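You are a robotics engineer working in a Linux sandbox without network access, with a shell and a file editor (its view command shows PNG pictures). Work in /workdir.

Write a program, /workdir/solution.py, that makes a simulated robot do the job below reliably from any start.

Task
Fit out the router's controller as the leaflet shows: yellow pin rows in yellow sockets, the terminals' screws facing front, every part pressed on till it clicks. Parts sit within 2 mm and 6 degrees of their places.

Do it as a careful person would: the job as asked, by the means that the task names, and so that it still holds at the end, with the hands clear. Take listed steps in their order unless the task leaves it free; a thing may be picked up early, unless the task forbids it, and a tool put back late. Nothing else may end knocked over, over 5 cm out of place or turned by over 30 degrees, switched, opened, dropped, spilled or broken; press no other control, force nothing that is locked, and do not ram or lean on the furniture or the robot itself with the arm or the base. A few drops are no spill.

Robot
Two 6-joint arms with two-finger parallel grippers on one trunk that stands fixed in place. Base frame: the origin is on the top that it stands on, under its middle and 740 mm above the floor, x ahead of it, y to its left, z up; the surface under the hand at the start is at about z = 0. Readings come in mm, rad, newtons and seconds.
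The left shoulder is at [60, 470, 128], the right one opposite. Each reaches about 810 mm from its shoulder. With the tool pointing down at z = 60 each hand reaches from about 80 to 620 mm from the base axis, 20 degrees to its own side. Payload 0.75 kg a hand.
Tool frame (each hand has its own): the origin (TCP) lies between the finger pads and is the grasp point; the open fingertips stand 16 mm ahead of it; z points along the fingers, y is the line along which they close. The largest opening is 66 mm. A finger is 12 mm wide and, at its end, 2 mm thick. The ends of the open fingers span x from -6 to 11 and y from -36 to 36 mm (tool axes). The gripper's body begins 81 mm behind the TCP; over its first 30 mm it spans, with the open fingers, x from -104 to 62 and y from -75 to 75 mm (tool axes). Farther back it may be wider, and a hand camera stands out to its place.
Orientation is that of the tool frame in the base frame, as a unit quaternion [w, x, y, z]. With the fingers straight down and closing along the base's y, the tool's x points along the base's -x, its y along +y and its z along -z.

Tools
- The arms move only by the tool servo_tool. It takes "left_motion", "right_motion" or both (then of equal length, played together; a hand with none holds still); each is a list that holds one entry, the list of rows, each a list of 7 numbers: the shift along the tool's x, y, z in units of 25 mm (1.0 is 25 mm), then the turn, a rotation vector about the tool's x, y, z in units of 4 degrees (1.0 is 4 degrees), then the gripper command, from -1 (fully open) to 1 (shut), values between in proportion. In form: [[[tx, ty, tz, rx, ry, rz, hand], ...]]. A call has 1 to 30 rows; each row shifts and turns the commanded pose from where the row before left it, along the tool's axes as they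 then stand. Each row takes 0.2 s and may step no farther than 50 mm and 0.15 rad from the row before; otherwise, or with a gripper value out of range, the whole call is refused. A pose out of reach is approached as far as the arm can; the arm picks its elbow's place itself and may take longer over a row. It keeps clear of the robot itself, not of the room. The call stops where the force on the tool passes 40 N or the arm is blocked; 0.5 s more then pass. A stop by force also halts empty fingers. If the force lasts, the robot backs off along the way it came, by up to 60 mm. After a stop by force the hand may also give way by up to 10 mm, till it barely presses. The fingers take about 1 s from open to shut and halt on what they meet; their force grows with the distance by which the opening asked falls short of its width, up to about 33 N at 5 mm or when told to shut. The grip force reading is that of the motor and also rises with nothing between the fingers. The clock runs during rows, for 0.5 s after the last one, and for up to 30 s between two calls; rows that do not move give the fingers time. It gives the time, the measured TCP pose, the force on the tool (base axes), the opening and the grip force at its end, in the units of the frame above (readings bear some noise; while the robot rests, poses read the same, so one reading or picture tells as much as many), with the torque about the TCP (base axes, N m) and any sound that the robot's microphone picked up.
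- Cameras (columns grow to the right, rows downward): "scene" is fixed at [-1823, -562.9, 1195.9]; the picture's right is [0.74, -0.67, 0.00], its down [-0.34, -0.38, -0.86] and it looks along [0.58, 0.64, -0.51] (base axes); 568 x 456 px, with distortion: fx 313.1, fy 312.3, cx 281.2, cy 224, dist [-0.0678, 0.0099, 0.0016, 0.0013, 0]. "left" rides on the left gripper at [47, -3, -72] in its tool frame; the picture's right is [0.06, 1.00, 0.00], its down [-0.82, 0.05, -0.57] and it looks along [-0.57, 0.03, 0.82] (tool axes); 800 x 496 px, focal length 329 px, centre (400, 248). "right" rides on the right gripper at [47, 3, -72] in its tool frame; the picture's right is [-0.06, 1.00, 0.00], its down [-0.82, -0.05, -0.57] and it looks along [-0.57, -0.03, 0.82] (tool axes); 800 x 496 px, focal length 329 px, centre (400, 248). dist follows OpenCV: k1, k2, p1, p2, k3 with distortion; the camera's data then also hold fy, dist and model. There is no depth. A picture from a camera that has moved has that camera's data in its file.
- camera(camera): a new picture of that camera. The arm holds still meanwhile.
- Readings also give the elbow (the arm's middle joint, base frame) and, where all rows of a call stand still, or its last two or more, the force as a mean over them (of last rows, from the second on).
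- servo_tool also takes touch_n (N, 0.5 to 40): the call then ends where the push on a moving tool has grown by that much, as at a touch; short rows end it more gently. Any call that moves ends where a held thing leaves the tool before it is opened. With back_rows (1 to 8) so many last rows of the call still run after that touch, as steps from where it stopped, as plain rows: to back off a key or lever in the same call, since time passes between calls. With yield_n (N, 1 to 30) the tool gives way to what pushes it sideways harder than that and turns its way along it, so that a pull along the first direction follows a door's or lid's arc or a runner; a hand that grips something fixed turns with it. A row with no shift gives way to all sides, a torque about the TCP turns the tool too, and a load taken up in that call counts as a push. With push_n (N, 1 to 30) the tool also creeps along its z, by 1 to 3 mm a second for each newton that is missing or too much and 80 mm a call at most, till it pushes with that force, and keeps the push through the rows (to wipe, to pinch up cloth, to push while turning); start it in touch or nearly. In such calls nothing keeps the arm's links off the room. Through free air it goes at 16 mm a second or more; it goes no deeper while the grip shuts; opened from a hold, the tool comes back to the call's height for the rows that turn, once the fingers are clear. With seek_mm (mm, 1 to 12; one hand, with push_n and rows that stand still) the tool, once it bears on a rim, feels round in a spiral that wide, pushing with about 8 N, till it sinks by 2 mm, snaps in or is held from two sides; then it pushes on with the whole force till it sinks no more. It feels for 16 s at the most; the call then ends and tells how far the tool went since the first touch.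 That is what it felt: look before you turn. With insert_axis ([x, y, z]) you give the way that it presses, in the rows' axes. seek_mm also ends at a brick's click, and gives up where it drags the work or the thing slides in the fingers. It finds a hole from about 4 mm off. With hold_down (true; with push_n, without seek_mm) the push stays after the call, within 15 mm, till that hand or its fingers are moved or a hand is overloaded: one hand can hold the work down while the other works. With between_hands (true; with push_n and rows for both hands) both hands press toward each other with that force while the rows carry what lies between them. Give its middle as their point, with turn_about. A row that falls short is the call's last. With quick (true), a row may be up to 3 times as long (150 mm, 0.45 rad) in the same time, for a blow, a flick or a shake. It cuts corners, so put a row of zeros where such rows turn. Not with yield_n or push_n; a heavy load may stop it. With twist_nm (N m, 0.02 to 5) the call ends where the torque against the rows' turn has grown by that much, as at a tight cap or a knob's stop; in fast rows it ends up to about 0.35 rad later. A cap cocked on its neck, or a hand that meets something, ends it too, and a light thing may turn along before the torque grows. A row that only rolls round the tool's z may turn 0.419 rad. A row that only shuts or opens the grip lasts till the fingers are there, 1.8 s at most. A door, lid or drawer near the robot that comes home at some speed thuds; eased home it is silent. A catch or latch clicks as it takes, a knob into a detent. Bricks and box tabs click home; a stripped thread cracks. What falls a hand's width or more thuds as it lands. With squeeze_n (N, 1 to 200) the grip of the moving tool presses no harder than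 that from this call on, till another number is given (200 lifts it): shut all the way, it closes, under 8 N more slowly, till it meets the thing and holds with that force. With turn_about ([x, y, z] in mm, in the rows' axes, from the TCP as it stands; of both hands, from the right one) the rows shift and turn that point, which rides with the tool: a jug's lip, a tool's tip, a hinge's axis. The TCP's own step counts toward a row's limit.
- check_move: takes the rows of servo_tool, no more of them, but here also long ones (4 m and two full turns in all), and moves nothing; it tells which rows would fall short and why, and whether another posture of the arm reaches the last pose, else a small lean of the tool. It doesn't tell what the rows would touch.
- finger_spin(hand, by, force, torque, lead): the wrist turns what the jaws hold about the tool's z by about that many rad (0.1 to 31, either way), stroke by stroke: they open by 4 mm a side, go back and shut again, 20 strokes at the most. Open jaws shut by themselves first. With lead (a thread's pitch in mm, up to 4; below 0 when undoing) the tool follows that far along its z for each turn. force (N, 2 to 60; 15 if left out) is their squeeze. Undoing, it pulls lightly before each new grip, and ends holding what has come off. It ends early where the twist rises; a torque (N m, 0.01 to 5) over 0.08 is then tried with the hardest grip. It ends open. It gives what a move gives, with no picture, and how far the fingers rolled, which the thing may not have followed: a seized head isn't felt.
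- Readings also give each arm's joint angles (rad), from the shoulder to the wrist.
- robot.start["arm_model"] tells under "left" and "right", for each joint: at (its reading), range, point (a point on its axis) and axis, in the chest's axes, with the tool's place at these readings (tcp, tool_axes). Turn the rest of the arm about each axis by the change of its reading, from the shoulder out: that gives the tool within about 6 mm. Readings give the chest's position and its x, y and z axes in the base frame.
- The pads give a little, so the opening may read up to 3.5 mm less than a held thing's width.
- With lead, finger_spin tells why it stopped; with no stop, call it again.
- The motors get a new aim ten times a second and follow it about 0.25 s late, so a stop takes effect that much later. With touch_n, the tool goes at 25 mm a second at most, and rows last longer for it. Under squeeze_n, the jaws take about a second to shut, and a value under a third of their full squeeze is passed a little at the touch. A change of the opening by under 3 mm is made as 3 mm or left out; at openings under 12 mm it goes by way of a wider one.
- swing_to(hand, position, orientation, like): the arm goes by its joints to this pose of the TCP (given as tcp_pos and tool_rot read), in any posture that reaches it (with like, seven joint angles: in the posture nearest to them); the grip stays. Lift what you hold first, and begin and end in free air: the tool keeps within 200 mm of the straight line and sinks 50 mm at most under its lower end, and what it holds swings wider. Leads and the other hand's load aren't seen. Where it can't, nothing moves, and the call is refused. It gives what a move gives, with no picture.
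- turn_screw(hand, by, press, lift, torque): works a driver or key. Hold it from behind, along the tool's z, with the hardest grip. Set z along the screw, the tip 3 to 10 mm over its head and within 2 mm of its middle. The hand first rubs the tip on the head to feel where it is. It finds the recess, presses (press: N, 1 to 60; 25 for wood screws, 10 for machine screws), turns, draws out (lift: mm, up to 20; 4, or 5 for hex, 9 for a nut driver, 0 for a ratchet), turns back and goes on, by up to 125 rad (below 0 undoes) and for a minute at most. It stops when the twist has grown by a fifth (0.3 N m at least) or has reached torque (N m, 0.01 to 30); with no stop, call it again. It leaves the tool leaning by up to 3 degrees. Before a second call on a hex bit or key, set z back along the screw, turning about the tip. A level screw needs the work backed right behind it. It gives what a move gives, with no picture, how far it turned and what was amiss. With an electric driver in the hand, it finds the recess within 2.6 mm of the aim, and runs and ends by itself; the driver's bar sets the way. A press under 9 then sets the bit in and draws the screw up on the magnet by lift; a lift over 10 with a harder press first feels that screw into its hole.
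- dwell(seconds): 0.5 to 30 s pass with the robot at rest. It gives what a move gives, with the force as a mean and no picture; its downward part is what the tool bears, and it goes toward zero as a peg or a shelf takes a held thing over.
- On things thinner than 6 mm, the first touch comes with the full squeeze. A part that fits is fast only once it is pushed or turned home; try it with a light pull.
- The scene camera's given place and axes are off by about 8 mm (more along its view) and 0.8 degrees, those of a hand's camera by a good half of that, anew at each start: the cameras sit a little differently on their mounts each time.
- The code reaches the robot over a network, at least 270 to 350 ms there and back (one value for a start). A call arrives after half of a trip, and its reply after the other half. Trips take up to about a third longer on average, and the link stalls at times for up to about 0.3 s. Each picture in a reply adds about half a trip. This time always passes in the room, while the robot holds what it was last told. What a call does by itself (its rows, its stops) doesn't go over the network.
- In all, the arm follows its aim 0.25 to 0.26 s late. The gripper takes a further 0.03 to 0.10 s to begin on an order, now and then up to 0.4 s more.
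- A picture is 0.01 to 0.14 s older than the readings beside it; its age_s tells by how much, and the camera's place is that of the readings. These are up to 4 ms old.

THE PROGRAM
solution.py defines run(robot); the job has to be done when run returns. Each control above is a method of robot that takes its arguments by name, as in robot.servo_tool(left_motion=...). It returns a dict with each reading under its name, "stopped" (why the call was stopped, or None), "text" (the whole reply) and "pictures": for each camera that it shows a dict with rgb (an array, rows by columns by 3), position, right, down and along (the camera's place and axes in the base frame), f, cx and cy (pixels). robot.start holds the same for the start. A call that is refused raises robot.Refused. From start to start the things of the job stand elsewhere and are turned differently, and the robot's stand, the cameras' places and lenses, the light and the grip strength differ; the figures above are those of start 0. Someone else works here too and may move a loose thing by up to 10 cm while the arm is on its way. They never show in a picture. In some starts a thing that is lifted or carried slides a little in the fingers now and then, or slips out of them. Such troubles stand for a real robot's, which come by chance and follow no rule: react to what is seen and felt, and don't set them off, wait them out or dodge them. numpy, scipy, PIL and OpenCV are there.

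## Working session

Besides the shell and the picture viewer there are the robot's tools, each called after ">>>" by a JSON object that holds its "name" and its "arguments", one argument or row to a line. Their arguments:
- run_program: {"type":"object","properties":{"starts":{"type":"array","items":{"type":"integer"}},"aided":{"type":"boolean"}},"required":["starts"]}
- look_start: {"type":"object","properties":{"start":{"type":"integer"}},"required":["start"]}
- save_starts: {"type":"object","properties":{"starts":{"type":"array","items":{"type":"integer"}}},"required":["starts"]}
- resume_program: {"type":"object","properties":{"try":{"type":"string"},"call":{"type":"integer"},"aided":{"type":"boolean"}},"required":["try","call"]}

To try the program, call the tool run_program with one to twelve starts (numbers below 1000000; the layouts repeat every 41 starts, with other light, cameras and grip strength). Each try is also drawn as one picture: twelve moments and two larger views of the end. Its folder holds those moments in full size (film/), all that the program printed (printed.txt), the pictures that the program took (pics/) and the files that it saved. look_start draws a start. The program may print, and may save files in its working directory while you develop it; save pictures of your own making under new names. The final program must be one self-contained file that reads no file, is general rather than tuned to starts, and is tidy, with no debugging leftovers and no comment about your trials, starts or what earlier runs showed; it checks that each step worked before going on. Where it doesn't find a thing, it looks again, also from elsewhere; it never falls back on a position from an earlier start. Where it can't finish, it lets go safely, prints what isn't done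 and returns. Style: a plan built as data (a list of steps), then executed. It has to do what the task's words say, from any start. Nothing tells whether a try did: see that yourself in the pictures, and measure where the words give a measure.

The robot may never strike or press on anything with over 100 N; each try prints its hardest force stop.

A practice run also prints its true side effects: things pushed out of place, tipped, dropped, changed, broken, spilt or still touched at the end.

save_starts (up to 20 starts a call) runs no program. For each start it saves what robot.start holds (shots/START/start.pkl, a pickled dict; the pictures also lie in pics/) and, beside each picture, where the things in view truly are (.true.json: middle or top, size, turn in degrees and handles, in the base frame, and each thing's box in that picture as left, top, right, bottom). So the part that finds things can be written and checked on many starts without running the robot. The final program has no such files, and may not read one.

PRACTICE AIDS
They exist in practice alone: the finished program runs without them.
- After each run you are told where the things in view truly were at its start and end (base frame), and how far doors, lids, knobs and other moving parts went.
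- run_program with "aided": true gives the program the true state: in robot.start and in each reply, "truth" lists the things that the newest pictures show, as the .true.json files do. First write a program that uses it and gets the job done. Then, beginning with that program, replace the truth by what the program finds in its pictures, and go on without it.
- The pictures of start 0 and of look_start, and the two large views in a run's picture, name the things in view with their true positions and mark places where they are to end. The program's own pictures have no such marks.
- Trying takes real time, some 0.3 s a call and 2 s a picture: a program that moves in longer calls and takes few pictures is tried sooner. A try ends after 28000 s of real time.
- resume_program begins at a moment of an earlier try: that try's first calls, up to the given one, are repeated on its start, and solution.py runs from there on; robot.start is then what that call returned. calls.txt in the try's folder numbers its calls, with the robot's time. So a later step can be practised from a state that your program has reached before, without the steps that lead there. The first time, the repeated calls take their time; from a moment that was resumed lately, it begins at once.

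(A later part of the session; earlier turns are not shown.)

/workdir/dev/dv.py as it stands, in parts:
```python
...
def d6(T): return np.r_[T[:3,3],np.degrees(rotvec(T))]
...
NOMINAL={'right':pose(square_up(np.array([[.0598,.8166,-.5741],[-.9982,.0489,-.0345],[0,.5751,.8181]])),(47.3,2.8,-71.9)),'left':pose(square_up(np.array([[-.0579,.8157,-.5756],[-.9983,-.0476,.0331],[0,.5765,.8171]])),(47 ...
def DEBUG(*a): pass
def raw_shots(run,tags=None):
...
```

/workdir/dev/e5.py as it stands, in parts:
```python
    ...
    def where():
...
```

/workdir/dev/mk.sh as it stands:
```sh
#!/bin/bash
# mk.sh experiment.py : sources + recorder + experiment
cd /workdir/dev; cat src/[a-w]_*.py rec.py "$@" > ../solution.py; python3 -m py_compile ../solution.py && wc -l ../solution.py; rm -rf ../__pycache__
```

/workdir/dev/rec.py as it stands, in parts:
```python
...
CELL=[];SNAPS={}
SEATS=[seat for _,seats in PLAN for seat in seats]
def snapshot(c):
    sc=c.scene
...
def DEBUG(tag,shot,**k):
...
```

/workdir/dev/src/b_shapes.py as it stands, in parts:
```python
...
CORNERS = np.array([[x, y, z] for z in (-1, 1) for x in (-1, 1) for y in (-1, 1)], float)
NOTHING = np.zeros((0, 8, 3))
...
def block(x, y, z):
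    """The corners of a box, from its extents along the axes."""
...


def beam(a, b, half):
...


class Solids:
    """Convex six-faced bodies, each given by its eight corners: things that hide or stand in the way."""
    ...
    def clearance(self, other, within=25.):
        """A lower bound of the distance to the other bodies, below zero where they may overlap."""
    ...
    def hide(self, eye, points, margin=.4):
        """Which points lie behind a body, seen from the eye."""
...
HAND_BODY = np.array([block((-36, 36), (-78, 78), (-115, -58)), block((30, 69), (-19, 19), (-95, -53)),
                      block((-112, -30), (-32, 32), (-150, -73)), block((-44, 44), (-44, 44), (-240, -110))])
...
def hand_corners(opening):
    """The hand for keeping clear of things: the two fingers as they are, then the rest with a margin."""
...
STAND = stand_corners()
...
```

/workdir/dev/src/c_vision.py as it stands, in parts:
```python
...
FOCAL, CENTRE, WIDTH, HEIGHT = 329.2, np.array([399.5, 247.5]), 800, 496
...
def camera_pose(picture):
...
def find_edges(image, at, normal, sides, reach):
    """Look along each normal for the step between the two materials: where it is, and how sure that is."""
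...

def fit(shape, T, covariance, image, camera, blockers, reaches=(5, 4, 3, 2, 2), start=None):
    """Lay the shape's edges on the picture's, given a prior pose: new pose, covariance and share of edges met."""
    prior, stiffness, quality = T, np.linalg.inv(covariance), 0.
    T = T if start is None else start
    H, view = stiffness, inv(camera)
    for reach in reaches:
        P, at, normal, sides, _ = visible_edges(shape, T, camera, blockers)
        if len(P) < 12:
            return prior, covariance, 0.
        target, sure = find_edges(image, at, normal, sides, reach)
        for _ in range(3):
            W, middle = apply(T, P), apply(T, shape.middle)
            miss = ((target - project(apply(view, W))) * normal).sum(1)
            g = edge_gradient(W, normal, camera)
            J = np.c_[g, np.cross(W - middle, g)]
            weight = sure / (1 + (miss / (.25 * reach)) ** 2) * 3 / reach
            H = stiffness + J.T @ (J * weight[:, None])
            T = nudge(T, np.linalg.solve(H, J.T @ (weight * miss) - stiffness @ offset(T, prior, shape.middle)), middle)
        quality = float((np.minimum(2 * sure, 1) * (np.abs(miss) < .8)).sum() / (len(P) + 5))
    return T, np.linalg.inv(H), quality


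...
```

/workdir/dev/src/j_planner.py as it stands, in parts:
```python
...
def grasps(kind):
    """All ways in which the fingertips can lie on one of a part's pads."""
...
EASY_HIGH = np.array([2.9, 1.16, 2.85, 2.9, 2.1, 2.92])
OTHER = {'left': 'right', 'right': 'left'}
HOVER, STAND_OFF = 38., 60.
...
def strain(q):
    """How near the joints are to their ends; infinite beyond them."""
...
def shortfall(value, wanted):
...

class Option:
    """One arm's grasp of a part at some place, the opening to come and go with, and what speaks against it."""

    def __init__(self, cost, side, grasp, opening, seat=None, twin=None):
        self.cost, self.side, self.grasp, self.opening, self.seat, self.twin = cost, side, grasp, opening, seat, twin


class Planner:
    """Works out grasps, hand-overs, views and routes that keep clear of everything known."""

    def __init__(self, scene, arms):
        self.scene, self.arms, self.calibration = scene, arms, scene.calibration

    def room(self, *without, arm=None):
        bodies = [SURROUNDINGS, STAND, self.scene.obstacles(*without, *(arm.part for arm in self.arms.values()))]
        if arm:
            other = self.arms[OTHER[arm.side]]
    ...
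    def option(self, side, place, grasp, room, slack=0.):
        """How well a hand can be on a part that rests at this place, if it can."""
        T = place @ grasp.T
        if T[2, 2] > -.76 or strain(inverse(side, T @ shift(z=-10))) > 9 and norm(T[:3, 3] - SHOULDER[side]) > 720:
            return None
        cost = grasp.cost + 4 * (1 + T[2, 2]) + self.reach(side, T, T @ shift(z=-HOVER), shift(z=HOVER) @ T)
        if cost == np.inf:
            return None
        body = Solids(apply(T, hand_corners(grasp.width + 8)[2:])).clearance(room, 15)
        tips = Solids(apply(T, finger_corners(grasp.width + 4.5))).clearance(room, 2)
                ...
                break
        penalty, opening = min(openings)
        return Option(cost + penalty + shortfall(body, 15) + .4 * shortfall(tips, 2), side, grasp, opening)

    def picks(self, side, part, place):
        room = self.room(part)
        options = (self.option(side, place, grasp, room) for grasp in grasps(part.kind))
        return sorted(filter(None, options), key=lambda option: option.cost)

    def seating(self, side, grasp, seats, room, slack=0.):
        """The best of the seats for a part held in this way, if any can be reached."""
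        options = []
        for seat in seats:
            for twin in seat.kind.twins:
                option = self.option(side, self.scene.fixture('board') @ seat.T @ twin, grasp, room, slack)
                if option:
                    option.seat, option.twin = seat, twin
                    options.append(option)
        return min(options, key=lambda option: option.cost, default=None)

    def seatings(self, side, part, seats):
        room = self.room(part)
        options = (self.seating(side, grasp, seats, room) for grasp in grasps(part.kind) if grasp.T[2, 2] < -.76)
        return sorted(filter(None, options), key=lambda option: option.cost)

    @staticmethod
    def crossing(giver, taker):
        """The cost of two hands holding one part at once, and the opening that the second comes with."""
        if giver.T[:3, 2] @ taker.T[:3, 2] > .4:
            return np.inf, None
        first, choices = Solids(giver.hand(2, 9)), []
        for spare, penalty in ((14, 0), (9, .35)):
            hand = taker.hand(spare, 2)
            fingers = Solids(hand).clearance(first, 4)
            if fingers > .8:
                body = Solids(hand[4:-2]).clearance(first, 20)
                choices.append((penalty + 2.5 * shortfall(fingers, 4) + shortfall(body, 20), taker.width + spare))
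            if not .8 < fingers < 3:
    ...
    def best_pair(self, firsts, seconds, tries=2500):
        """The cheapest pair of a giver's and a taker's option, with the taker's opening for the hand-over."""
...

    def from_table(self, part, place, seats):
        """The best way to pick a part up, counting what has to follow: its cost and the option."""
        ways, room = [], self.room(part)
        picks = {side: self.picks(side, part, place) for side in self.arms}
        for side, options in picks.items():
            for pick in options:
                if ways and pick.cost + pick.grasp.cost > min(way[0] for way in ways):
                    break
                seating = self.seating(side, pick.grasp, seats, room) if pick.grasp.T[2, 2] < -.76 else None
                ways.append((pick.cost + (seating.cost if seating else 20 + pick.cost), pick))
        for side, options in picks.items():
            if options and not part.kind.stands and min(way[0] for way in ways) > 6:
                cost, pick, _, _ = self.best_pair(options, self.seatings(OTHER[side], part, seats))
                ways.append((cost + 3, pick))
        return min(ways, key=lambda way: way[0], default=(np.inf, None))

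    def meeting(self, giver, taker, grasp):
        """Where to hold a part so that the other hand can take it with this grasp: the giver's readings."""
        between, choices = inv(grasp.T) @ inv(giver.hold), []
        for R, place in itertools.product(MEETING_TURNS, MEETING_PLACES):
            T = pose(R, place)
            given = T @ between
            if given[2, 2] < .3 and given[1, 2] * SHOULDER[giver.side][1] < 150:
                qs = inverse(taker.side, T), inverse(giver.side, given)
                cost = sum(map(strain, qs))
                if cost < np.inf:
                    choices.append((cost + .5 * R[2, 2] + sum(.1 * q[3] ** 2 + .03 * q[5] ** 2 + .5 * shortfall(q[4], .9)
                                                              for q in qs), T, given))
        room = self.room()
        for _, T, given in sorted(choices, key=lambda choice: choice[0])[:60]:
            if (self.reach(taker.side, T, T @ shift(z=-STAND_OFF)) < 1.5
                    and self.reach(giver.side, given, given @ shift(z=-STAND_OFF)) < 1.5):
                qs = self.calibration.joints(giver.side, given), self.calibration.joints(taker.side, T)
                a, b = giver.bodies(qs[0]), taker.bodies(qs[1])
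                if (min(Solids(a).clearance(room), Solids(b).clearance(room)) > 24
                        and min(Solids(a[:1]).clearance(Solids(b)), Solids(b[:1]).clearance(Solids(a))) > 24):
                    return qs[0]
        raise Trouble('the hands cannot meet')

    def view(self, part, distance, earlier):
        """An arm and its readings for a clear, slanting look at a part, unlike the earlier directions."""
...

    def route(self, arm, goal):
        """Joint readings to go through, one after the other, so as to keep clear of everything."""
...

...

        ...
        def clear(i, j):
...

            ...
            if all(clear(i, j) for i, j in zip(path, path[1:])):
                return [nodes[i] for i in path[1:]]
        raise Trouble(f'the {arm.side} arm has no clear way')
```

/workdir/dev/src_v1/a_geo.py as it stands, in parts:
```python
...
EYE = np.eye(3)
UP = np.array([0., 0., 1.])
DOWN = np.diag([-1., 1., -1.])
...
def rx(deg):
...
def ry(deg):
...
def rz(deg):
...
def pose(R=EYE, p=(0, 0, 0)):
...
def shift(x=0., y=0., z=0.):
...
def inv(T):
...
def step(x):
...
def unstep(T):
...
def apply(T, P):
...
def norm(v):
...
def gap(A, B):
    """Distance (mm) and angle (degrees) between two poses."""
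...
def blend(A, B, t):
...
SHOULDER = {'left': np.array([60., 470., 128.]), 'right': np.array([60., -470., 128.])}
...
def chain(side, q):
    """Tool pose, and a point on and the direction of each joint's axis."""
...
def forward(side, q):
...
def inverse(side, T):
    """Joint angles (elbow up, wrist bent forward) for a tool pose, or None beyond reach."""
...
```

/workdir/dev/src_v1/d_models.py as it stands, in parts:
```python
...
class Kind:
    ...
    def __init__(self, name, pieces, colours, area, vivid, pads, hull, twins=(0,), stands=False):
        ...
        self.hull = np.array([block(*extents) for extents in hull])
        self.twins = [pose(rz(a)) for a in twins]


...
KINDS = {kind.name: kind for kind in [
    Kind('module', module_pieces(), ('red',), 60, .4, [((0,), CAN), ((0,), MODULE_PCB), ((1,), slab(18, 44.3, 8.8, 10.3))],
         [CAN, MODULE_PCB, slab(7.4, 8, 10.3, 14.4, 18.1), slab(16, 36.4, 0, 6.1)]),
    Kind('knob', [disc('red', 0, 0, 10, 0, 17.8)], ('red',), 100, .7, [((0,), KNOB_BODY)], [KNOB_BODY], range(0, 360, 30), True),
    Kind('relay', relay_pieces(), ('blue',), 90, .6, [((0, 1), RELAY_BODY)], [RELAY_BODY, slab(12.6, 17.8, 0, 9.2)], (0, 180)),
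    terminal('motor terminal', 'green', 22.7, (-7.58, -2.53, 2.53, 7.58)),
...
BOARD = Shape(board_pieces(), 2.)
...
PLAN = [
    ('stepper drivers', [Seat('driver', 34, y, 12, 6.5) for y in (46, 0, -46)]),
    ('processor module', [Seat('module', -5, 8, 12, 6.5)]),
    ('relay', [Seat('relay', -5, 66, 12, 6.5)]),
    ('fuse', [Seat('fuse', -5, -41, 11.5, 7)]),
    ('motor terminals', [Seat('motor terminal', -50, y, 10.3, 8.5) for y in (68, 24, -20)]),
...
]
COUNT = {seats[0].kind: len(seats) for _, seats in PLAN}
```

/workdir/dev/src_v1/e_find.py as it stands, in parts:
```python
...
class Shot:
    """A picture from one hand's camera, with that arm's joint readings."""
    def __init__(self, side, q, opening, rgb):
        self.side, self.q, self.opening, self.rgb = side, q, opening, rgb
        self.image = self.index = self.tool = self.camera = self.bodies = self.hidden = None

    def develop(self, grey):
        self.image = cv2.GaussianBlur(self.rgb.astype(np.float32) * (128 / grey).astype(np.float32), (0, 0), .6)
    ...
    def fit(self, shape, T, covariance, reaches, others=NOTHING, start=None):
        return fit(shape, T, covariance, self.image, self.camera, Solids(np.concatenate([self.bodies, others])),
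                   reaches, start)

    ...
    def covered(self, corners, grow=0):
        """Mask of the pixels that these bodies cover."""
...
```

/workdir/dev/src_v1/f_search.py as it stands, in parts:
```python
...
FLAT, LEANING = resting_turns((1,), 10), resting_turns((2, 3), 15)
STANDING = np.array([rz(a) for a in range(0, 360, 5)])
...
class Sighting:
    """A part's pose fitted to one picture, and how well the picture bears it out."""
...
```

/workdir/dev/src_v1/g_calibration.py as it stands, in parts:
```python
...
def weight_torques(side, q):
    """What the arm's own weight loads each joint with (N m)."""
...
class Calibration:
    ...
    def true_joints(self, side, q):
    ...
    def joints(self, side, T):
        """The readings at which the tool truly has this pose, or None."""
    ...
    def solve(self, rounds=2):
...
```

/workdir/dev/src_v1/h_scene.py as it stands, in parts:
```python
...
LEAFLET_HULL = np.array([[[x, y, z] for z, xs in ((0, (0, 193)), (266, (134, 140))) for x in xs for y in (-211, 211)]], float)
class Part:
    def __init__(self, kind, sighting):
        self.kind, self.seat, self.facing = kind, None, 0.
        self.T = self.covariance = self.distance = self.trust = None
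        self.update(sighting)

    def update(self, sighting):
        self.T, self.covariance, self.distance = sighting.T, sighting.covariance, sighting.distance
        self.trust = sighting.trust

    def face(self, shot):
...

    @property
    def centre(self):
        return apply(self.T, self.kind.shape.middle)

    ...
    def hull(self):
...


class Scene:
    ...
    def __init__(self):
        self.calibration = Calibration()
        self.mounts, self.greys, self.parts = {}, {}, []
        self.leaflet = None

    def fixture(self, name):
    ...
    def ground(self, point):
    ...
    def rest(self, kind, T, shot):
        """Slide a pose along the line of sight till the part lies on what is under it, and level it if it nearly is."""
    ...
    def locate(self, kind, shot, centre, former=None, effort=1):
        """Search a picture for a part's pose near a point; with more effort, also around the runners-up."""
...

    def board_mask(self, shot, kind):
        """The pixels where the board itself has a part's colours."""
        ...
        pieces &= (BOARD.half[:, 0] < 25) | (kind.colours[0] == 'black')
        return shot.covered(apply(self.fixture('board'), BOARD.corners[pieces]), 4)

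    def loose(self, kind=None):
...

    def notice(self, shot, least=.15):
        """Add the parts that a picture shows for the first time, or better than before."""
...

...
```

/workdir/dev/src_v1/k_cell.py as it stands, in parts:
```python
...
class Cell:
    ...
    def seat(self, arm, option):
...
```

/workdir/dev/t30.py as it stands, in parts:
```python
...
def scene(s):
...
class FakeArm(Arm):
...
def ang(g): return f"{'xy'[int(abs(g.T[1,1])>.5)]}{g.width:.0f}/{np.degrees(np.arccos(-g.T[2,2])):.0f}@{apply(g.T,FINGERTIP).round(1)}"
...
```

```bash
cd /workdir/dev; rm -rf src_v2; cp -r src src_v2; python3 - <<'E'
import re
def sub(f,a,b,n=1):
    p=f'src/{f}.py';s=open(p).read();assert s.count(a)>=1,(f,a);open(p,'w').write(s.replace(a,b) if n==0 else s.replace(a,b,n))
# vision: mask for muddled backgrounds
sub('c_vision','''def fit(shape, T, covariance, image, camera, blockers, reaches=(5, 4, 3, 2, 2), start=None):
    """Lay the shape's edges on the picture's, given a prior pose: new pose, covariance and share of edges met."""''',
'''def fit(shape, T, covariance, image, camera, blockers, alike, reaches, start=None):
    """Lay the shape's edges on the picture's, given a prior pose: new pose, covariance and share of edges met.

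    Its outline counts for little where the mask alike says that something of the same colour lies behind it.
    """''')
sub('c_vision','''        target, sure = find_edges(image, at, normal, sides, reach)
        for _ in range(3):
            W, middle''','''        target, sure = find_edges(image, at, normal, sides, reach)
        plain = 1 - .95 * (sides < 0).any(0) * alike[at[:, 1].astype(int), at[:, 0].astype(int)]
        for _ in range(3):
            W, middle''')
sub('c_vision','weight = sure / (1 + (miss / (.25 * reach)) ** 2) * 3 / reach','weight = plain * sure / (1 + (miss / (.25 * reach)) ** 2) * 3 / reach')
sub('c_vision','quality = float((np.minimum(2 * sure, 1) * (np.abs(miss) < .8)).sum() / (len(P) + 5))','quality = float(plain @ (np.minimum(2 * sure, 1) * (np.abs(miss) < .8)) / (plain.sum() + 5))')
sub('e_find','''self.bodies = self.hidden = None
''','''self.bodies = self.hidden = None
        self.alike = np.zeros((HEIGHT, WIDTH), bool)
''')
sub('e_find','''                   reaches, start)''','''                   self.alike, reaches, start)''')
# scene
sub('h_scene','''        self.kind, self.seat, self.facing = kind, None, 0.
''','''        self.kind, self.seat, self.facing, self.failures, self.tried = kind, None, 0., 0, []
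''')
sub('h_scene','''    @property
    def centre(self):''','''    def doubt(self, side, grasp):
        """What speaks against a grasp because much the same one has been tried on this part before."""
        return 1.5 * sum(side == other and gap(T, grasp.T)[1] < 20 for other, T in self.tried)

    @property
    def centre(self):''')
sub('h_scene','self.mounts, self.greys, self.parts = {}, {}, []','self.mounts, self.greys, self.parts, self.mistaken = {}, {}, [], []')
sub('h_scene','''    def board_mask(self, shot, kind):''','''    def board_mask(self, shot, kind, board):''')
sub('h_scene','''apply(self.fixture('board'), BOARD.corners[pieces]), 4)''','''apply(board, BOARD.corners[pieces]), 4)''')
s=open('src/h_scene.py').read();i=s.index('    def notice(');s=s[:i]+'''    def open_seats(self, kind):
        return [seat for seat in SEATS if seat.kind is kind and all(part.seat is not seat for part in self.parts)]

    def notice(self, shot, least=.15):
        """Add the parts that a picture shows for the first time, or better than before."""
        fixed = shot.covered(np.concatenate([apply(self.leaflet, LEAFLET_HULL), STAND]), 3) | (shot.hidden > 0)
        for kind in filter(self.open_seats, KINDS.values()):
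            known = shot.covered([body for part in self.parts if part.trust > .65 or part.seat for body in part.hull], 4)
            complete = sum(part.trust > .65 for part in self.loose(kind)) >= len(self.open_seats(kind))
            for point in self.spots(kind, shot, fixed | known | self.board_mask(shot, kind, self.fixture('board'))):
                part = Part(kind, self.locate(kind, shot, point))
                doubtful = complete or any(other.kind is kind and norm(other.centre - part.centre) < 15 for other in self.mistaken)
                rivals = [other for other in self.parts if norm(other.centre - part.centre) < 13 + 7 * (other.kind is kind)]
                if part.trust > max([.55 if doubtful else least] + [2 if other.seat else other.trust for other in rivals]):
                    self.parts = [other for other in self.parts if other not in rivals] + [part]
        for kind in KINDS.values():
            ranked, wanted = sorted(self.loose(kind), key=lambda part: -part.trust), len(self.open_seats(kind))
            spare = ranked[wanted + any(part.trust < .6 for part in ranked[:wanted]):]
            self.parts = [part for part in self.parts if part not in spare or (wanted and part.trust > .55)]

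    def follow(self, part, shot, covariance, span, others=NOTHING, turns=(EYE,)):
        """A fresh sighting of a part that is near where it was thought to be, perhaps after one of some turns."""
        shape, cells = part.kind.shape, 26 if part.kind.name == 'cover' else 17
        found = [Sighting(part.kind, shot, part.T, covariance, None, others)]
        for T in sweep(shape, shot, part.centre, [R @ part.T[:3, :3] for R in turns], span, cells, min(len(turns), 3)):
            prior = part.T if len(turns) == 1 else T
            found.append(Sighting(part.kind, shot, prior, covariance, T, apply(shift(*apply(T, shape.middle) - part.centre), others)))
        return max(found, key=lambda seen: seen.score)
'''
open('src/h_scene.py','w').write(s)
sub('d_models','''COUNT = {seats[0].kind: len(seats) for _, seats in PLAN}''','''SEATS = [seat for _, seats in PLAN for seat in seats]''')
sub('d_models','''        self.twins = [pose(rz(a)) for a in twins]''','''        self.twins = [pose(rz(a)) for a in twins]
        self.foot = self.hull[self.hull[..., 2] < .1]''')
s=open('rec.py').read();s=s.replace("SEATS=[seat for _,seats in PLAN for seat in seats]\n","");open('rec.py','w').write(s)
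E
cat > src/i_arm.py <<'E'


# ---------------------------------------------------------------- the arms

SAG = np.array([0, 3.3, 2.2, 0, 0, 0]) * 1e-3
STIFFNESS = np.array([145., 225., 280., 53., 70., 36.])
BAND, BAND_PER_LOAD = np.array([1.4, 7.5, 4.5, .9, 1.5, 0]) * 1e-3, np.array([0, 1.4, 0, 0, 0, 0]) * 1e-3
WIGGLE = np.outer([-1, 1, -1, 1, 0], np.radians([0, 0, 0, 0, 0, 1.4]))
SIGNS = {'left': np.array([-1, 1, 1, -1, 1, -1]), 'right': np.ones(6)}
WIDEST = 66.


class Trouble(Exception):
    """A step did not work out."""


def eased(rows):
    """Shares of a way that takes so many rows at full speed, starting and ending gently."""
    count = int(np.ceil(rows)) + 2
    speed = np.minimum(np.minimum(np.arange(1, count + 1) / 2, np.arange(count, 0, -1) ** 1.5 / 6), 1)
    return np.cumsum(speed) / speed.sum()


class Arm:
    """One arm: its joint readings q, the aim that its motors were given, and the part that it holds.

    Friction keeps a joint still while its aim is within a band, so moves lead by that much and then let up.
    Very small steps are not passed on to the motors, so the last rows of a move also wiggle the wrist a little.
    """

    def __init__(self, robot, side, calibration):
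        self.robot, self.side, self.calibration = robot, side, calibration
        self.q = self.opening = self.part = self.hold = None
        self.bias, self.band, self.clicks, self.pushing = np.zeros(6), BAND.copy(), 0, 0.
        self.read(robot.start)
        self.aim, self.sure, self.width = self.q, False, WIDEST
        self.mount = inv(forward(side, self.q)) @ camera_pose(robot.start['pictures'][side])

    @property
    def tool(self):
        return self.calibration.tool(self.side, self.q)

    def bodies(self, q, opening=None):
        """Forearm, hand and load at these readings."""
        _, points, _ = chain(self.side, self.calibration.true_joints(self.side, q))
        hand = [hand_corners(round(opening or max(self.width, self.opening)))]
        if self.part:
            hand.append(apply(self.hold, self.part.kind.hull))
        return np.concatenate([beam(points[2], points[3], 42)[None], apply(self.calibration.tool(self.side, q), np.concatenate(hand))])

    def neutral(self, q):
        """The aim at which the motors just bear the arm's weight at these readings."""
        return q - SAG * weight_torques(self.side, q) + self.bias

    def read(self, reply):
        """The joint readings are rounded more coarsely than the tool's place, which therefore refines them."""
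        q = np.delete(reply[self.side + '_joint angles'], 2) * SIGNS[self.side]
        tool, points, axes = chain(self.side, q)
        J = np.cross(axes, tool[:3, 3] - points)
        self.q = q + J @ np.linalg.solve(J.T @ J + 1e4 * EYE, reply[self.side + '_tcp_pos'] - tool[:3, 3])
        self.opening = reply[self.side + '_opening']
        self.listen(reply)

    def listen(self, reply):
        self.clicks += any(word in str(reply.get('heard')) for word in ('snap', 'click'))

    def shoot(self):
        reply = self.robot.camera(camera=self.side)
        picture = reply['pictures'][self.side]
        self.listen(reply)
        self.q = inverse(self.side, camera_pose(picture) @ inv(self.mount))
        return Shot(self.side, self.q, self.opening, picture['rgb'][::-1, ::-1])

    def settle(self):
        """In free air, make the motors' aim known again."""
        self.bias = np.zeros(6)
        aim = self.neutral(self.q)
        T = forward(self.side, aim)
        try:
            self.read(self.robot.swing_to(hand=self.side, position=T[:3, 3].tolist(),
                                          orientation=np.roll(Rotation.from_matrix(T[:3, :3]).as_quat(), 1).tolist(),
                                          like=np.insert(aim * SIGNS[self.side], 2, 0).tolist()))
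        except self.robot.Refused:
            return
        self.aim, self.sure = aim, True

    def send(self, aims):
        rows, T = [], forward(self.side, self.aim)
        for aim in aims:
            goal = forward(self.side, aim)
            mm, deg = gap(T, goal)
            for left in range(int(max(mm / 49, deg / 8.4)) + 1, 0, -1):
                x = unstep(inv(T) @ goal) / left
                rows.append(np.r_[x[:3] / 25, np.degrees(x[3:]) / 4, 1 - 2 * self.width / WIDEST].tolist())
                T = T @ step(x)
        for first in range(0, len(rows), 30):
            reply = self.robot.servo_tool(**{self.side + '_motion': [rows[first:first + 30]]})
            self.read(reply)
            if reply['stopped'] or any('out of reach' in key for key in reply):
                self.aim, self.sure, self.pushing = self.neutral(self.q), False, 0.
                raise Trouble(f'the {self.side} arm was held up')
        self.aim = aims[-1]

    def follow(self, way, free=True):
        """Go through joint readings, one for each row; in free air, learn from where the joints come to rest."""
        aims, before, lead, sense = [], self.q, self.aim - self.neutral(self.q), np.zeros(6)
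        for q in way:
            moved = np.abs(q - before) > 5e-4
            sense, before = np.where(moved, np.sign(q - before), sense), np.where(moved, q, before)
            lead = np.where(moved, sense * (self.band + BAND_PER_LOAD * np.abs(weight_torques(self.side, q))), lead * .5)
            aims.append(self.neutral(q) + lead)
        aims = np.array(aims + aims[-1:] * 2 + [self.neutral(way[-1]) if free else aims[-1]] * 2)
        if free or not self.part or self.part.kind.shape.radius < 30:
            aims[-len(WIGGLE):] += WIGGLE
        self.pushing = 0.
        self.send(aims)
        DEBUG('follow', None, miss=way[-1] - self.q, sense=sense, free=free, bias=self.bias.copy(), band=self.band.copy(), arm=self.side, q=self.q)
        if free:
            miss = np.clip(way[-1] - self.q, -6e-3, 6e-3)
            self.bias += .35 * miss
            self.band[1:3] = np.clip(self.band + .15 * miss * sense, 0, 2 * BAND)[1:3]

    def sweep(self, goal):
        """Go to these readings with all joints turning evenly."""
        poses = [forward(self.side, q) for q in np.linspace(self.q, goal, 9)]
        mm, deg = 8 * np.max([gap(a, b) for a, b in zip(poses, poses[1:])], 0)
        self.follow([self.q + t * (goal - self.q) for t in eased(max(mm / 44, deg / 7.8))])

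    def slide(self, T, free=True):
        """Bring the tool to a pose in a straight line; slowly if it is to touch something."""
        here = self.tool
        mm, deg = gap(here, T)
        way = [self.calibration.joints(self.side, blend(here, T, t)) for t in eased(max(mm / (12 if free else 3), deg / 6))]
        if any(q is None for q in way):
            raise Trouble(f'the {self.side} arm does not reach')
        self.follow(way, free)

    def press(self, force, point, depth=0.):
        """Push straight down on a point with about this force (N), following it by some depth as it gives."""
        _, points, axes = chain(self.side, self.q)
        torques = np.cross(axes, point - points) @ -UP / 1000
        flex = (force - self.pushing) * self.calibration.terms[self.side][6:12]
        q = self.calibration.joints(self.side, shift(z=-depth) @ self.tool)
        goal, self.pushing = self.neutral(q) + torques * (force / STIFFNESS + flex), force
        self.send([self.aim + t * (goal - self.aim) for t in (.3, .6, .85, 1, 1)])

    def grip(self, width):
        self.width = float(np.clip(width, 0, WIDEST))
        self.send([self.aim])
E
python3 - <<'E'
def sub(f,a,b,n=1):
    p=f'/workdir/dev/src/{f}.py';s=open(p).read();assert s.count(a)>=1,(f,a);open(p,'w').write(s.replace(a,b) if n==0 else s.replace(a,b,n))
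def between(f,a,b,new):
    p=f'/workdir/dev/src/{f}.py';s=open(p).read();i=s.index(a);j=s.index(b,i) if b else len(s);open(p,'w').write(s[:i]+new+s[j:])
f='j_planner'
between(f,'class Option:','class Planner','''class Option:
    """One arm's grasp of a part at some place, the opening to come and go with, and what speaks against it.

    approach is the tool's pose in the part's frame before the fingers shut; seat and twin tell where the part goes.
    """

    def __init__(self, cost, side, grasp, opening):
        self.cost, self.side, self.grasp, self.opening = cost, side, grasp, opening
        self.approach, self.seat, self.twin = grasp.T, None, None


def cheapest_first(options):
    return sorted(filter(None, options), key=lambda option: option.cost)


''')
sub(f,'''        penalty, opening = min(openings)
''','''        penalty, opening = min(openings)
        penalty += 4 * shortfall(Solids(apply(T, HAND_BODY)).clearance(ROBOT, 40), 40)
''')
sub(f,'''OTHER = {''','''ROBOT = Solids(STAND)
OTHER = {''')
between(f,'    def picks(','    def seating(','''    def picks(self, side, part, place):
        """The ways to take a part from a place; one that leans may be taken askew, as the fingers will right it."""
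        room, options, slack = self.room(part), [], min(.6 * part.failures, 2.4)
        for grasp in grasps(part.kind):
            slope = np.degrees(np.arcsin(np.clip((place @ grasp.T)[2, 1], -1, 1)))
            for skew in {0, np.clip(slope, -18, 18) * (8 < abs(slope) < 58)}:
                approach = grasp.T @ shift(z=13) @ pose(rx(skew)) @ shift(z=-13)
                option = self.option(side, place @ approach @ inv(grasp.T), grasp, room, slack)
                if option:
                    option.approach = approach
                    option.cost += abs(skew) / 14 + part.doubt(side, grasp)
                    options.append(option)
        return cheapest_first(options)

''')
between(f,'    def seatings(','    @staticmethod','''    def seatings(self, side, part, seats):
        room = self.room(part)
        options = [self.seating(side, grasp, seats, room) for grasp in grasps(part.kind) if grasp.T[2, 2] < -.76]
        for option in filter(None, options):
            option.cost += part.doubt(side, option.grasp)
        return cheapest_first(options)

    def blocker(self, seats):
        """A loose part that is in the way of these seats, if there is one."""
        above = Solids([apply(self.scene.fixture('board') @ shift(z=z) @ seat.T, seat.kind.hull) for seat in seats for z in (0, 15)])
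        near = [(Solids(part.hull).clearance(above, 60), part) for part in self.scene.loose() if part.trust > .3]
        distance, part = min(near, key=lambda pair: pair[0], default=(60, None))
        if distance < 8 or (distance < 60 and not any(self.seatings(side, Part(seats[0].kind), seats) for side in self.arms)):
            return part
        return None

''')
between(f,'    def from_table(','    def meeting(','''    def from_table(self, part, place, seats):
        """The best way to pick a part up, counting what has to follow: its cost and the option."""
        ways, room = [], self.room(part)
        picks = {side: self.picks(side, part, place) for side in self.arms}
        for side, options in picks.items():
            for pick in options:
                if ways and pick.cost + pick.grasp.cost > min(way[0] for way in ways):
                    break
                seating = self.seating(side, pick.grasp, seats, room) if pick.grasp.T[2, 2] < -.76 else None
                ways.append((pick.cost + (seating.cost if seating else 12 + pick.cost), pick))
        for side, options in picks.items():
            if options and not part.kind.stands and min(way[0] for way in ways) > 6:
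                cost, pick, _, _ = self.best_pair(options, self.seatings(OTHER[side], part, seats))
                ways.append((cost + 3, pick))
        return min(ways, key=lambda way: way[0], default=(np.inf, None))

    def free_spots(self, part):
        """Level places with room around them, those that both hands reach well first."""
        room, spots = self.room(), []
        size = part.kind.shape.radius + 3
        for x, y in itertools.product(range(90, 460, 30), range(-360, 361, 30)):
            corners = block((x - size, x + size), (y - size, y + size), (0, 1))
            level = self.scene.ground(corners[0])
            if all(self.scene.ground(corner) == level for corner in corners[:4]):
                near = np.maximum(room.low - [x, y, 0], [x, y, 0] - room.high)[room.high[:, 2] > level + 1, :2]
                spare = norm(np.maximum(near, 0)).min() - size
                if spare > 0 and norm(self.scene.fixture('board')[:2, 3] - [x, y]) > 120:
                    spots.append((6 * shortfall(spare, 50) + np.hypot((x - 240) / 200, y / 130), (x, y, level)))
        return [spot for _, spot in sorted(spots)]

    def depot(self, arm, grasp):
        """Where and how to lay a held part down so that it is easy to take from there: its pose, and the option."""
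        part, room, choices = arm.part, self.room(), []
        middle, seats = part.kind.shape.middle, self.scene.open_seats(part.kind)
        for rank, spot in enumerate(self.free_spots(part)):
            for R in STANDING[::6] if part.kind.stands else FLAT[::3]:
                points = (part.kind.hull.reshape(-1, 3) - middle) @ R.T
                lowest = points[:, 2].min()
                place = pose(R, np.add(spot, -lowest * UP) - R @ middle)
                option = self.option(arm.side, place, grasp, room, 1.5)
                if option:
                    footing = np.ptp(points[points[:, 2] < lowest + 2.5, :2] @ R[:2], axis=0)
                    option.cost += .1 * rank + 3 * (np.sort(footing)[1] < -.6 * lowest) + 2 * (R[2, 2] < .9)
                    choices.append((place, option))
            if choices and rank > 2:
                break
        best = []
        for place, option in sorted(choices, key=lambda choice: choice[1].cost):
            if len(best) < 6 and all(gap(place, other)[1] > 40 for _, other, _ in best):
                best.append((option.cost + min(self.from_table(part, place, seats)[0], 40), place, option))
        if not best:
            raise Trouble(f'there is no room to lay the {part.kind.name} down')
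        return min(best, key=lambda choice: choice[0])[1:]

''')
between(f,'    def view(','    def route(','''    def view(self, centre, distance, earlier, part=None):
        """An arm and its readings for a clear, slanting look at a place, unlike the earlier directions."""
        choices, room = [], self.room(part)
        points = centre + (CORNERS * [40, 40, 0] if part is None else
                           .35 * np.ptp(part.kind.shape.points, axis=0) * CORNERS @ part.T[:3, :3].T)
        for arm, yaw, tilt in itertools.product(self.arms.values(), range(-180, 180, 20), (-25, -10, 5, 20, 35)):
            R, mount = rz(yaw) @ ry(-tilt) @ DOWN, self.scene.mounts[arm.side]
            line = R @ ry(-28) @ UP
            T = pose(R, centre - distance * line - R @ mount[:3, 3])
            q = self.calibration.joints(arm.side, T)
            if strain(q) < np.inf:
                cost = strain(q) + abs(tilt - 7) / 25 + .15 * np.abs(q - arm.q).sum() + norm(T[:2, 3] - SHOULDER[arm.side][:2]) / 400
                cost += sum(2 * shortfall(norm(line - other), .7) for other in earlier)
                if part and 'terminal' in part.kind.name:
                    cost += 1.5 * (1 - abs(line @ part.T[:3, 0]))
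                choices.append((cost + 4 * room.hide((T @ mount)[:3, 3], points).mean(), arm, q, line))
        for _, arm, q, line in sorted(choices, key=lambda choice: choice[0]):
            bodies = Solids(arm.bodies(q, WIDEST))
            if bodies.clearance(room) > 16 and bodies.clearance(ROBOT, 40) > 30:
                return arm, q, line
        raise Trouble('there is no clear view')

''')
sub(f,'''                return [nodes[i] for i in path[1:]]
        raise''','''                return [nodes[i] for i in path[1:]]
        trees, chance = ({0: (0,)}, {1: (1,)}), np.random.default_rng(len(nodes))
        for turn in range(1200):
            tree, other = trees[turn % 2], trees[1 - turn % 2]
            i = chance.choice(list(tree))
            nodes.append(nodes[i] + chance.normal(0, [1, .7, 1, 1.5, 1.5, 1.5]) * chance.choice([.04, .12, .3]))
            new = len(nodes) - 1
            if strain(nodes[new]) < np.inf and clear(i, new):
                tree[new] = tree[i] + (new,)
                j = min(other, key=lambda j: norm(nodes[j] - nodes[new]))
                if clear(new, j):
                    path = tree[new] + other[j][::-1]
                    return [nodes[i] for i in (path[::-1] if turn % 2 else path)[1:]]
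        raise''')
sub('h_scene','''    def __init__(self, kind, sighting):
        self.kind, self.seat''','''    def __init__(self, kind, sighting=None):
        self.kind, self.seat''')
sub('h_scene','''        self.T = self.covariance = self.distance = self.trust = None
        self.update(sighting)

    def update(self, sighting):
        self.T, self.covariance, self.distance = sighting.T, sighting.covariance, sighting.distance
        self.trust = sighting.trust
''','''        self.T = self.distance = self.trust = None
        if sighting:
            self.update(sighting)

    def update(self, sighting):
        self.T, self.distance, self.trust = sighting.T, sighting.distance, sighting.trust
''')
E
```

```text
(no output)
```

```bash
cd /workdir/dev; python3 - <<'E'
def sub(f,a,b,n=1):
    p=f'/workdir/dev/{f}.py';s=open(p).read();assert s.count(a)>=1,(f,a);open(p,'w').write(s.replace(a,b) if n==0 else s.replace(a,b,n))
sub('src/l_job','''            place = board @ seat.T @ option.twin
            if not self.planner.option(arm.side, self.scene.fixture('board') @ seat.T @ option.twin, arm.grasp, self.planner.room(), 3):
''','''            if not self.planner.option(arm.side, self.scene.fixture('board') @ place, arm.grasp, self.planner.room(), 3):
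''')
sub('src/l_job','''            return pose(board) @ shift(*aside, seat.entry + height) @ inv(pose(board)) @ place @ inv(arm.hold)''','''            return board @ shift(*aside, seat.entry + height) @ place @ inv(arm.hold)''')
sub('src/l_job','''        board, drift = self.scene.fixture('board'), np.zeros(2)''','''        board, place, drift = self.scene.fixture('board'), seat.T @ option.twin, np.zeros(2)''')
E
cat > sub.py <<'E'
def sub(f,a,b,n=1):
    p=f'/workdir/dev/src/{f}.py';s=open(p).read();assert s.count(a)>=1,(f,a);open(p,'w').write(s.replace(a,b) if n==0 else s.replace(a,b,n))
def between(f,a,b,new):
    p=f'/workdir/dev/src/{f}.py';s=open(p).read();i=s.index(a);j=s.index(b,i) if b else len(s);open(p,'w').write(s[:i]+new+s[j:])
E
./mk.sh e9.py; export OMP_NUM_THREADS=1 OPENBLAS_NUM_THREADS=1; sed -i 's/def DEBUG(\*a): pass/def DEBUG(*a,**k): pass/' dv.py; rm /tmp/scene*.pkl; cat > t61.py <<'E'
from t30 import *
for s in (0,):
    sc=scene(s);arms={x:FakeArm(x,sc.calibration) for x in SHOULDER};pl=Planner(sc,arms)
    for p in sc.parts:
        if p.kind.name in('power terminal','module','fuse','knob','cover'):
            t=time.time();c,o=pl.from_table(p,p.T,sc.open_seats(p.kind));print(p.kind.name,round(c,1),o and (o.side,ang(o.grasp),round(o.cost,1),gap(o.approach,o.grasp.T)[1]),round(time.time()-t,1))
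            A=arms[o.side];A.part=p;A.hold=inv(o.grasp.T);A.opening=o.grasp.width-1;t=time.time()
            try: pc,op=pl.depot(A,A.grasp);print('  depot',d6(pc),pc[2,2],op.cost,time.time()-t)
            except Trouble as e: print(e)
            A.part=None;A.opening=66;t=time.time();print('  blocker',pl.blocker(sc.open_seats(p.kind)),time.time()-t)
            T=p.T;p.T=sc.fixture('board')@sc.open_seats(p.kind)[0].T;print('  tamp',pl.tamping(p).cost);p.T=T
E
python3 t61.py
```

```text
2066 ../solution.pyTraceback (most recent call last):
  File "/workdir/dev/t61.py", line 3, in <module>
    sc=scene(s);arms={x:FakeArm(x,sc.calibration) for x in SHOULDER};pl=Planner(sc,arms)
  File "/workdir/dev/t30.py", line 14, in scene
    sc.place(sh);t=sh.e['thing'];k=KINDS[NM.get(t['name'],t['name'])];pts=sc.spots(k,sh,(sh.hidden>0)|sc.board_mask(sh,k));c=min(pts+[np.array(t['centre'])+[0,0,99]],key=lambda p:norm(p-t['centre']))
                                                                                                      ~~~~~~~~~~~~~^^^^^^
TypeError: Scene.board_mask() missing 1 required positional argument: 'board'
```

```bash
cd /workdir/dev; export OMP_NUM_THREADS=1 OPENBLAS_NUM_THREADS=1; sed -i "s/sc.board_mask(sh,k)/sc.board_mask(sh,k,sc.fixture('board'))/" t30.py; python3 t61.py
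```

```text
module 3.2 ('left', 'y44/15@[-1.5  0.   3.8]', np.float64(1.6), np.float64(0.0)) 0.6
  depot [390.02 210.01   0.     0.     0.    30.96] 1.0 0.13629669484372675 1.4199059009552002
  blocker None 0.0011150836944580078
  tamp 0.0
power terminal 5.9 ('left', 'y17/105@[-2.3  0.  12.1]', np.float64(2.5), np.float64(18.0)) 1.5
  depot [400.95 180.32   6.     1.32 -89.99   1.32] 0.0 2.1362966948437268 3.486575126647949
  blocker None 0.0010602474212646484
  tamp 0.0
cover 0.6 ('right', 'x47/0@[0. 0. 6.]', np.float64(0.3), np.float64(0.0)) 0.1
there is no room to lay the cover down
  blocker None 0.034697771072387695
  tamp 0.0
knob 1.0 ('right', 'y20/15@[ 0.2 -0.   8.3]', np.float64(0.5), np.float64(0.0)) 0.5
  depot [  90. -150.    0.    0.    0.   60.] 1.0 0.23629669484372676 2.426623582839966
  blocker None 1.0106356143951416
  tamp 0.0
fuse 5.7 ('right', 'y19/90@[-2.2  0.  12.8]', np.float64(1.2), np.float64(0.0)) 1.8
  depot [  80.5    89.72    2.35 -126.43   -1.86 -126.43] 0.0 5.671322171892338 2.6080734729766846
  blocker None 0.0011391639709472656
  tamp 0.0
```

```bash
cd /workdir/dev; python3 - <<'E'
from sub import *
sub('j_planner','''        best = []
        for place, option in sorted(''','''        best, back = [], None if choices else self.option(arm.side, part.found_at, grasp, room, 3)
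        if back:
            return part.found_at, back
        for place, option in sorted(''')
sub('h_scene','self.T = self.distance = self.trust = None','self.T = self.found_at = self.distance = self.trust = None')
sub('l_job','''        self.take(arm, part, option)
        arm.slide(shift(z=HOVER) @ arm.tool)''','''        self.take(arm, part, option)
        part.found_at = part.T
        arm.slide(shift(z=HOVER) @ arm.tool)''')
E
./mk.sh e9.py
```

```text
2069 ../solution.py
```

>>> {"name": "run_program", "arguments": {
  "starts": [3],
  "aided": true
}}

```text
start 3: the program ran to its end; ended at 1341 s after 586 calls; force stops 5, the hardest at 54 N; side effects: none; picture: runs/017_start3/film.png
truly, at the start (base frame, mm): stepper driver middle [435.0, 281.0, 11.0], turned 23.0 degrees; processor module middle [345.0, 264.0, 18.0], turned 5.0 degrees; relay middle [417.0, 310.0, 8.0], turned -107.0 degrees; fuse middle [318.0, 354.0, 2.0], turned 91.0 degrees; motor terminal middle [254.0, 245.0, 21.0], turned -123.0 degrees; motor terminal middle [310.0, 208.0, 21.0], turned -85.0 degrees; motor terminal middle [268.0, 198.0, 21.0], turned -89.0 degrees; cover middle [184.0, -283.0, 8.0], turned -137.0 degrees; fan middle [364.0, -118.0, 14.0], turned 148.0 degrees; speed knob middle [319.0, -379.0, 9.0], turned -51.0 degrees; controller leaflet middle [528.0, 5.0, 133.0], turned -89.0 degrees
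truly, at the end (base frame, mm): stepper driver middle [301.0, -46.0, 23.0], turned -89.0 degrees; fuse middle [116.0, 29.0, 2.0], turned -31.0 degrees; cover middle [184.0, -283.0, 8.0], turned -137.0 degrees; fan middle [364.0, -118.0, 14.0], turned 148.0 degrees; speed knob middle [319.0, -379.0, 9.0], turned -51.0 degrees; stop pin middle [280.0, -558.0, 26.0], turned -90.0 degrees; rest button middle [225.0, -558.0, 21.0], turned -90.0 degrees; heel post middle [335.0, -580.0, 31.0], turned -90.0 degrees; stop pin middle [280.0, -610.0, 26.0], turned -90.0 degrees; rest button middle [225.0, -610.0, 21.0], turned -90.0 degrees; heel post middle [335.0, -640.0, 31.0], turned -90.0 degrees; stop pin middle [280.0, -662.0, 26.0], turned -90.0 degrees; rest button middle [225.0, -662.0, 21.0], turned -90.0 degrees
3, -3.24]
557 miss miss [-0.15, -1.09, -3.01]
558 miss miss [-0.03, -0.99, -2.84]
560 gripped opening 18.1 width 19.0
562 inspect fuse trust 0.91 share 0.94 moved [1.4, -0.1, 2.5, 0.5, -1.1, -1.1]
562 PUT fuse side left place [111.6, 34.5, 2.4, 111.4, -28.1, 111.4]
569 examine fuse trust 0.91 share 1.00 moved [-2.6, 0.0, 1.3, -157.8, 85.7, -4.6]
569 PICK fuse side left cost 2.47 at [117.0, 30.0, 4.0] tilt 87.08 width 19.0 opening 33.0 lean 27.08
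571 close_in fuse trust 0.91 share 1.00 moved [-1.1, 0.8, -0.6, -0.2, 0.5, -0.5]
573 close_in fuse trust 0.91 share 1.00 moved [-0.0, 0.1, 0.0, 0.1, -0.2, 0.1]
574 miss miss [-0.07, -0.61, -3.34]
575 miss miss [0.1, -0.53, -3.12]
576 miss miss [0.03, -0.41, -3.05]
578 gripped opening 18.1 width 19.0
580 inspect fuse trust 0.91 share 0.92 moved [0.2, 0.1, 1.1, 0.1, -0.9, -0.1]
580 PUT fuse side left place [115.0, 21.9, 2.4, -45.4, 81.4, 45.4]
Not done: fuse, motor terminals, power terminal, cover, fan, speed knob.
calls 586 real 970 cpu 139
```

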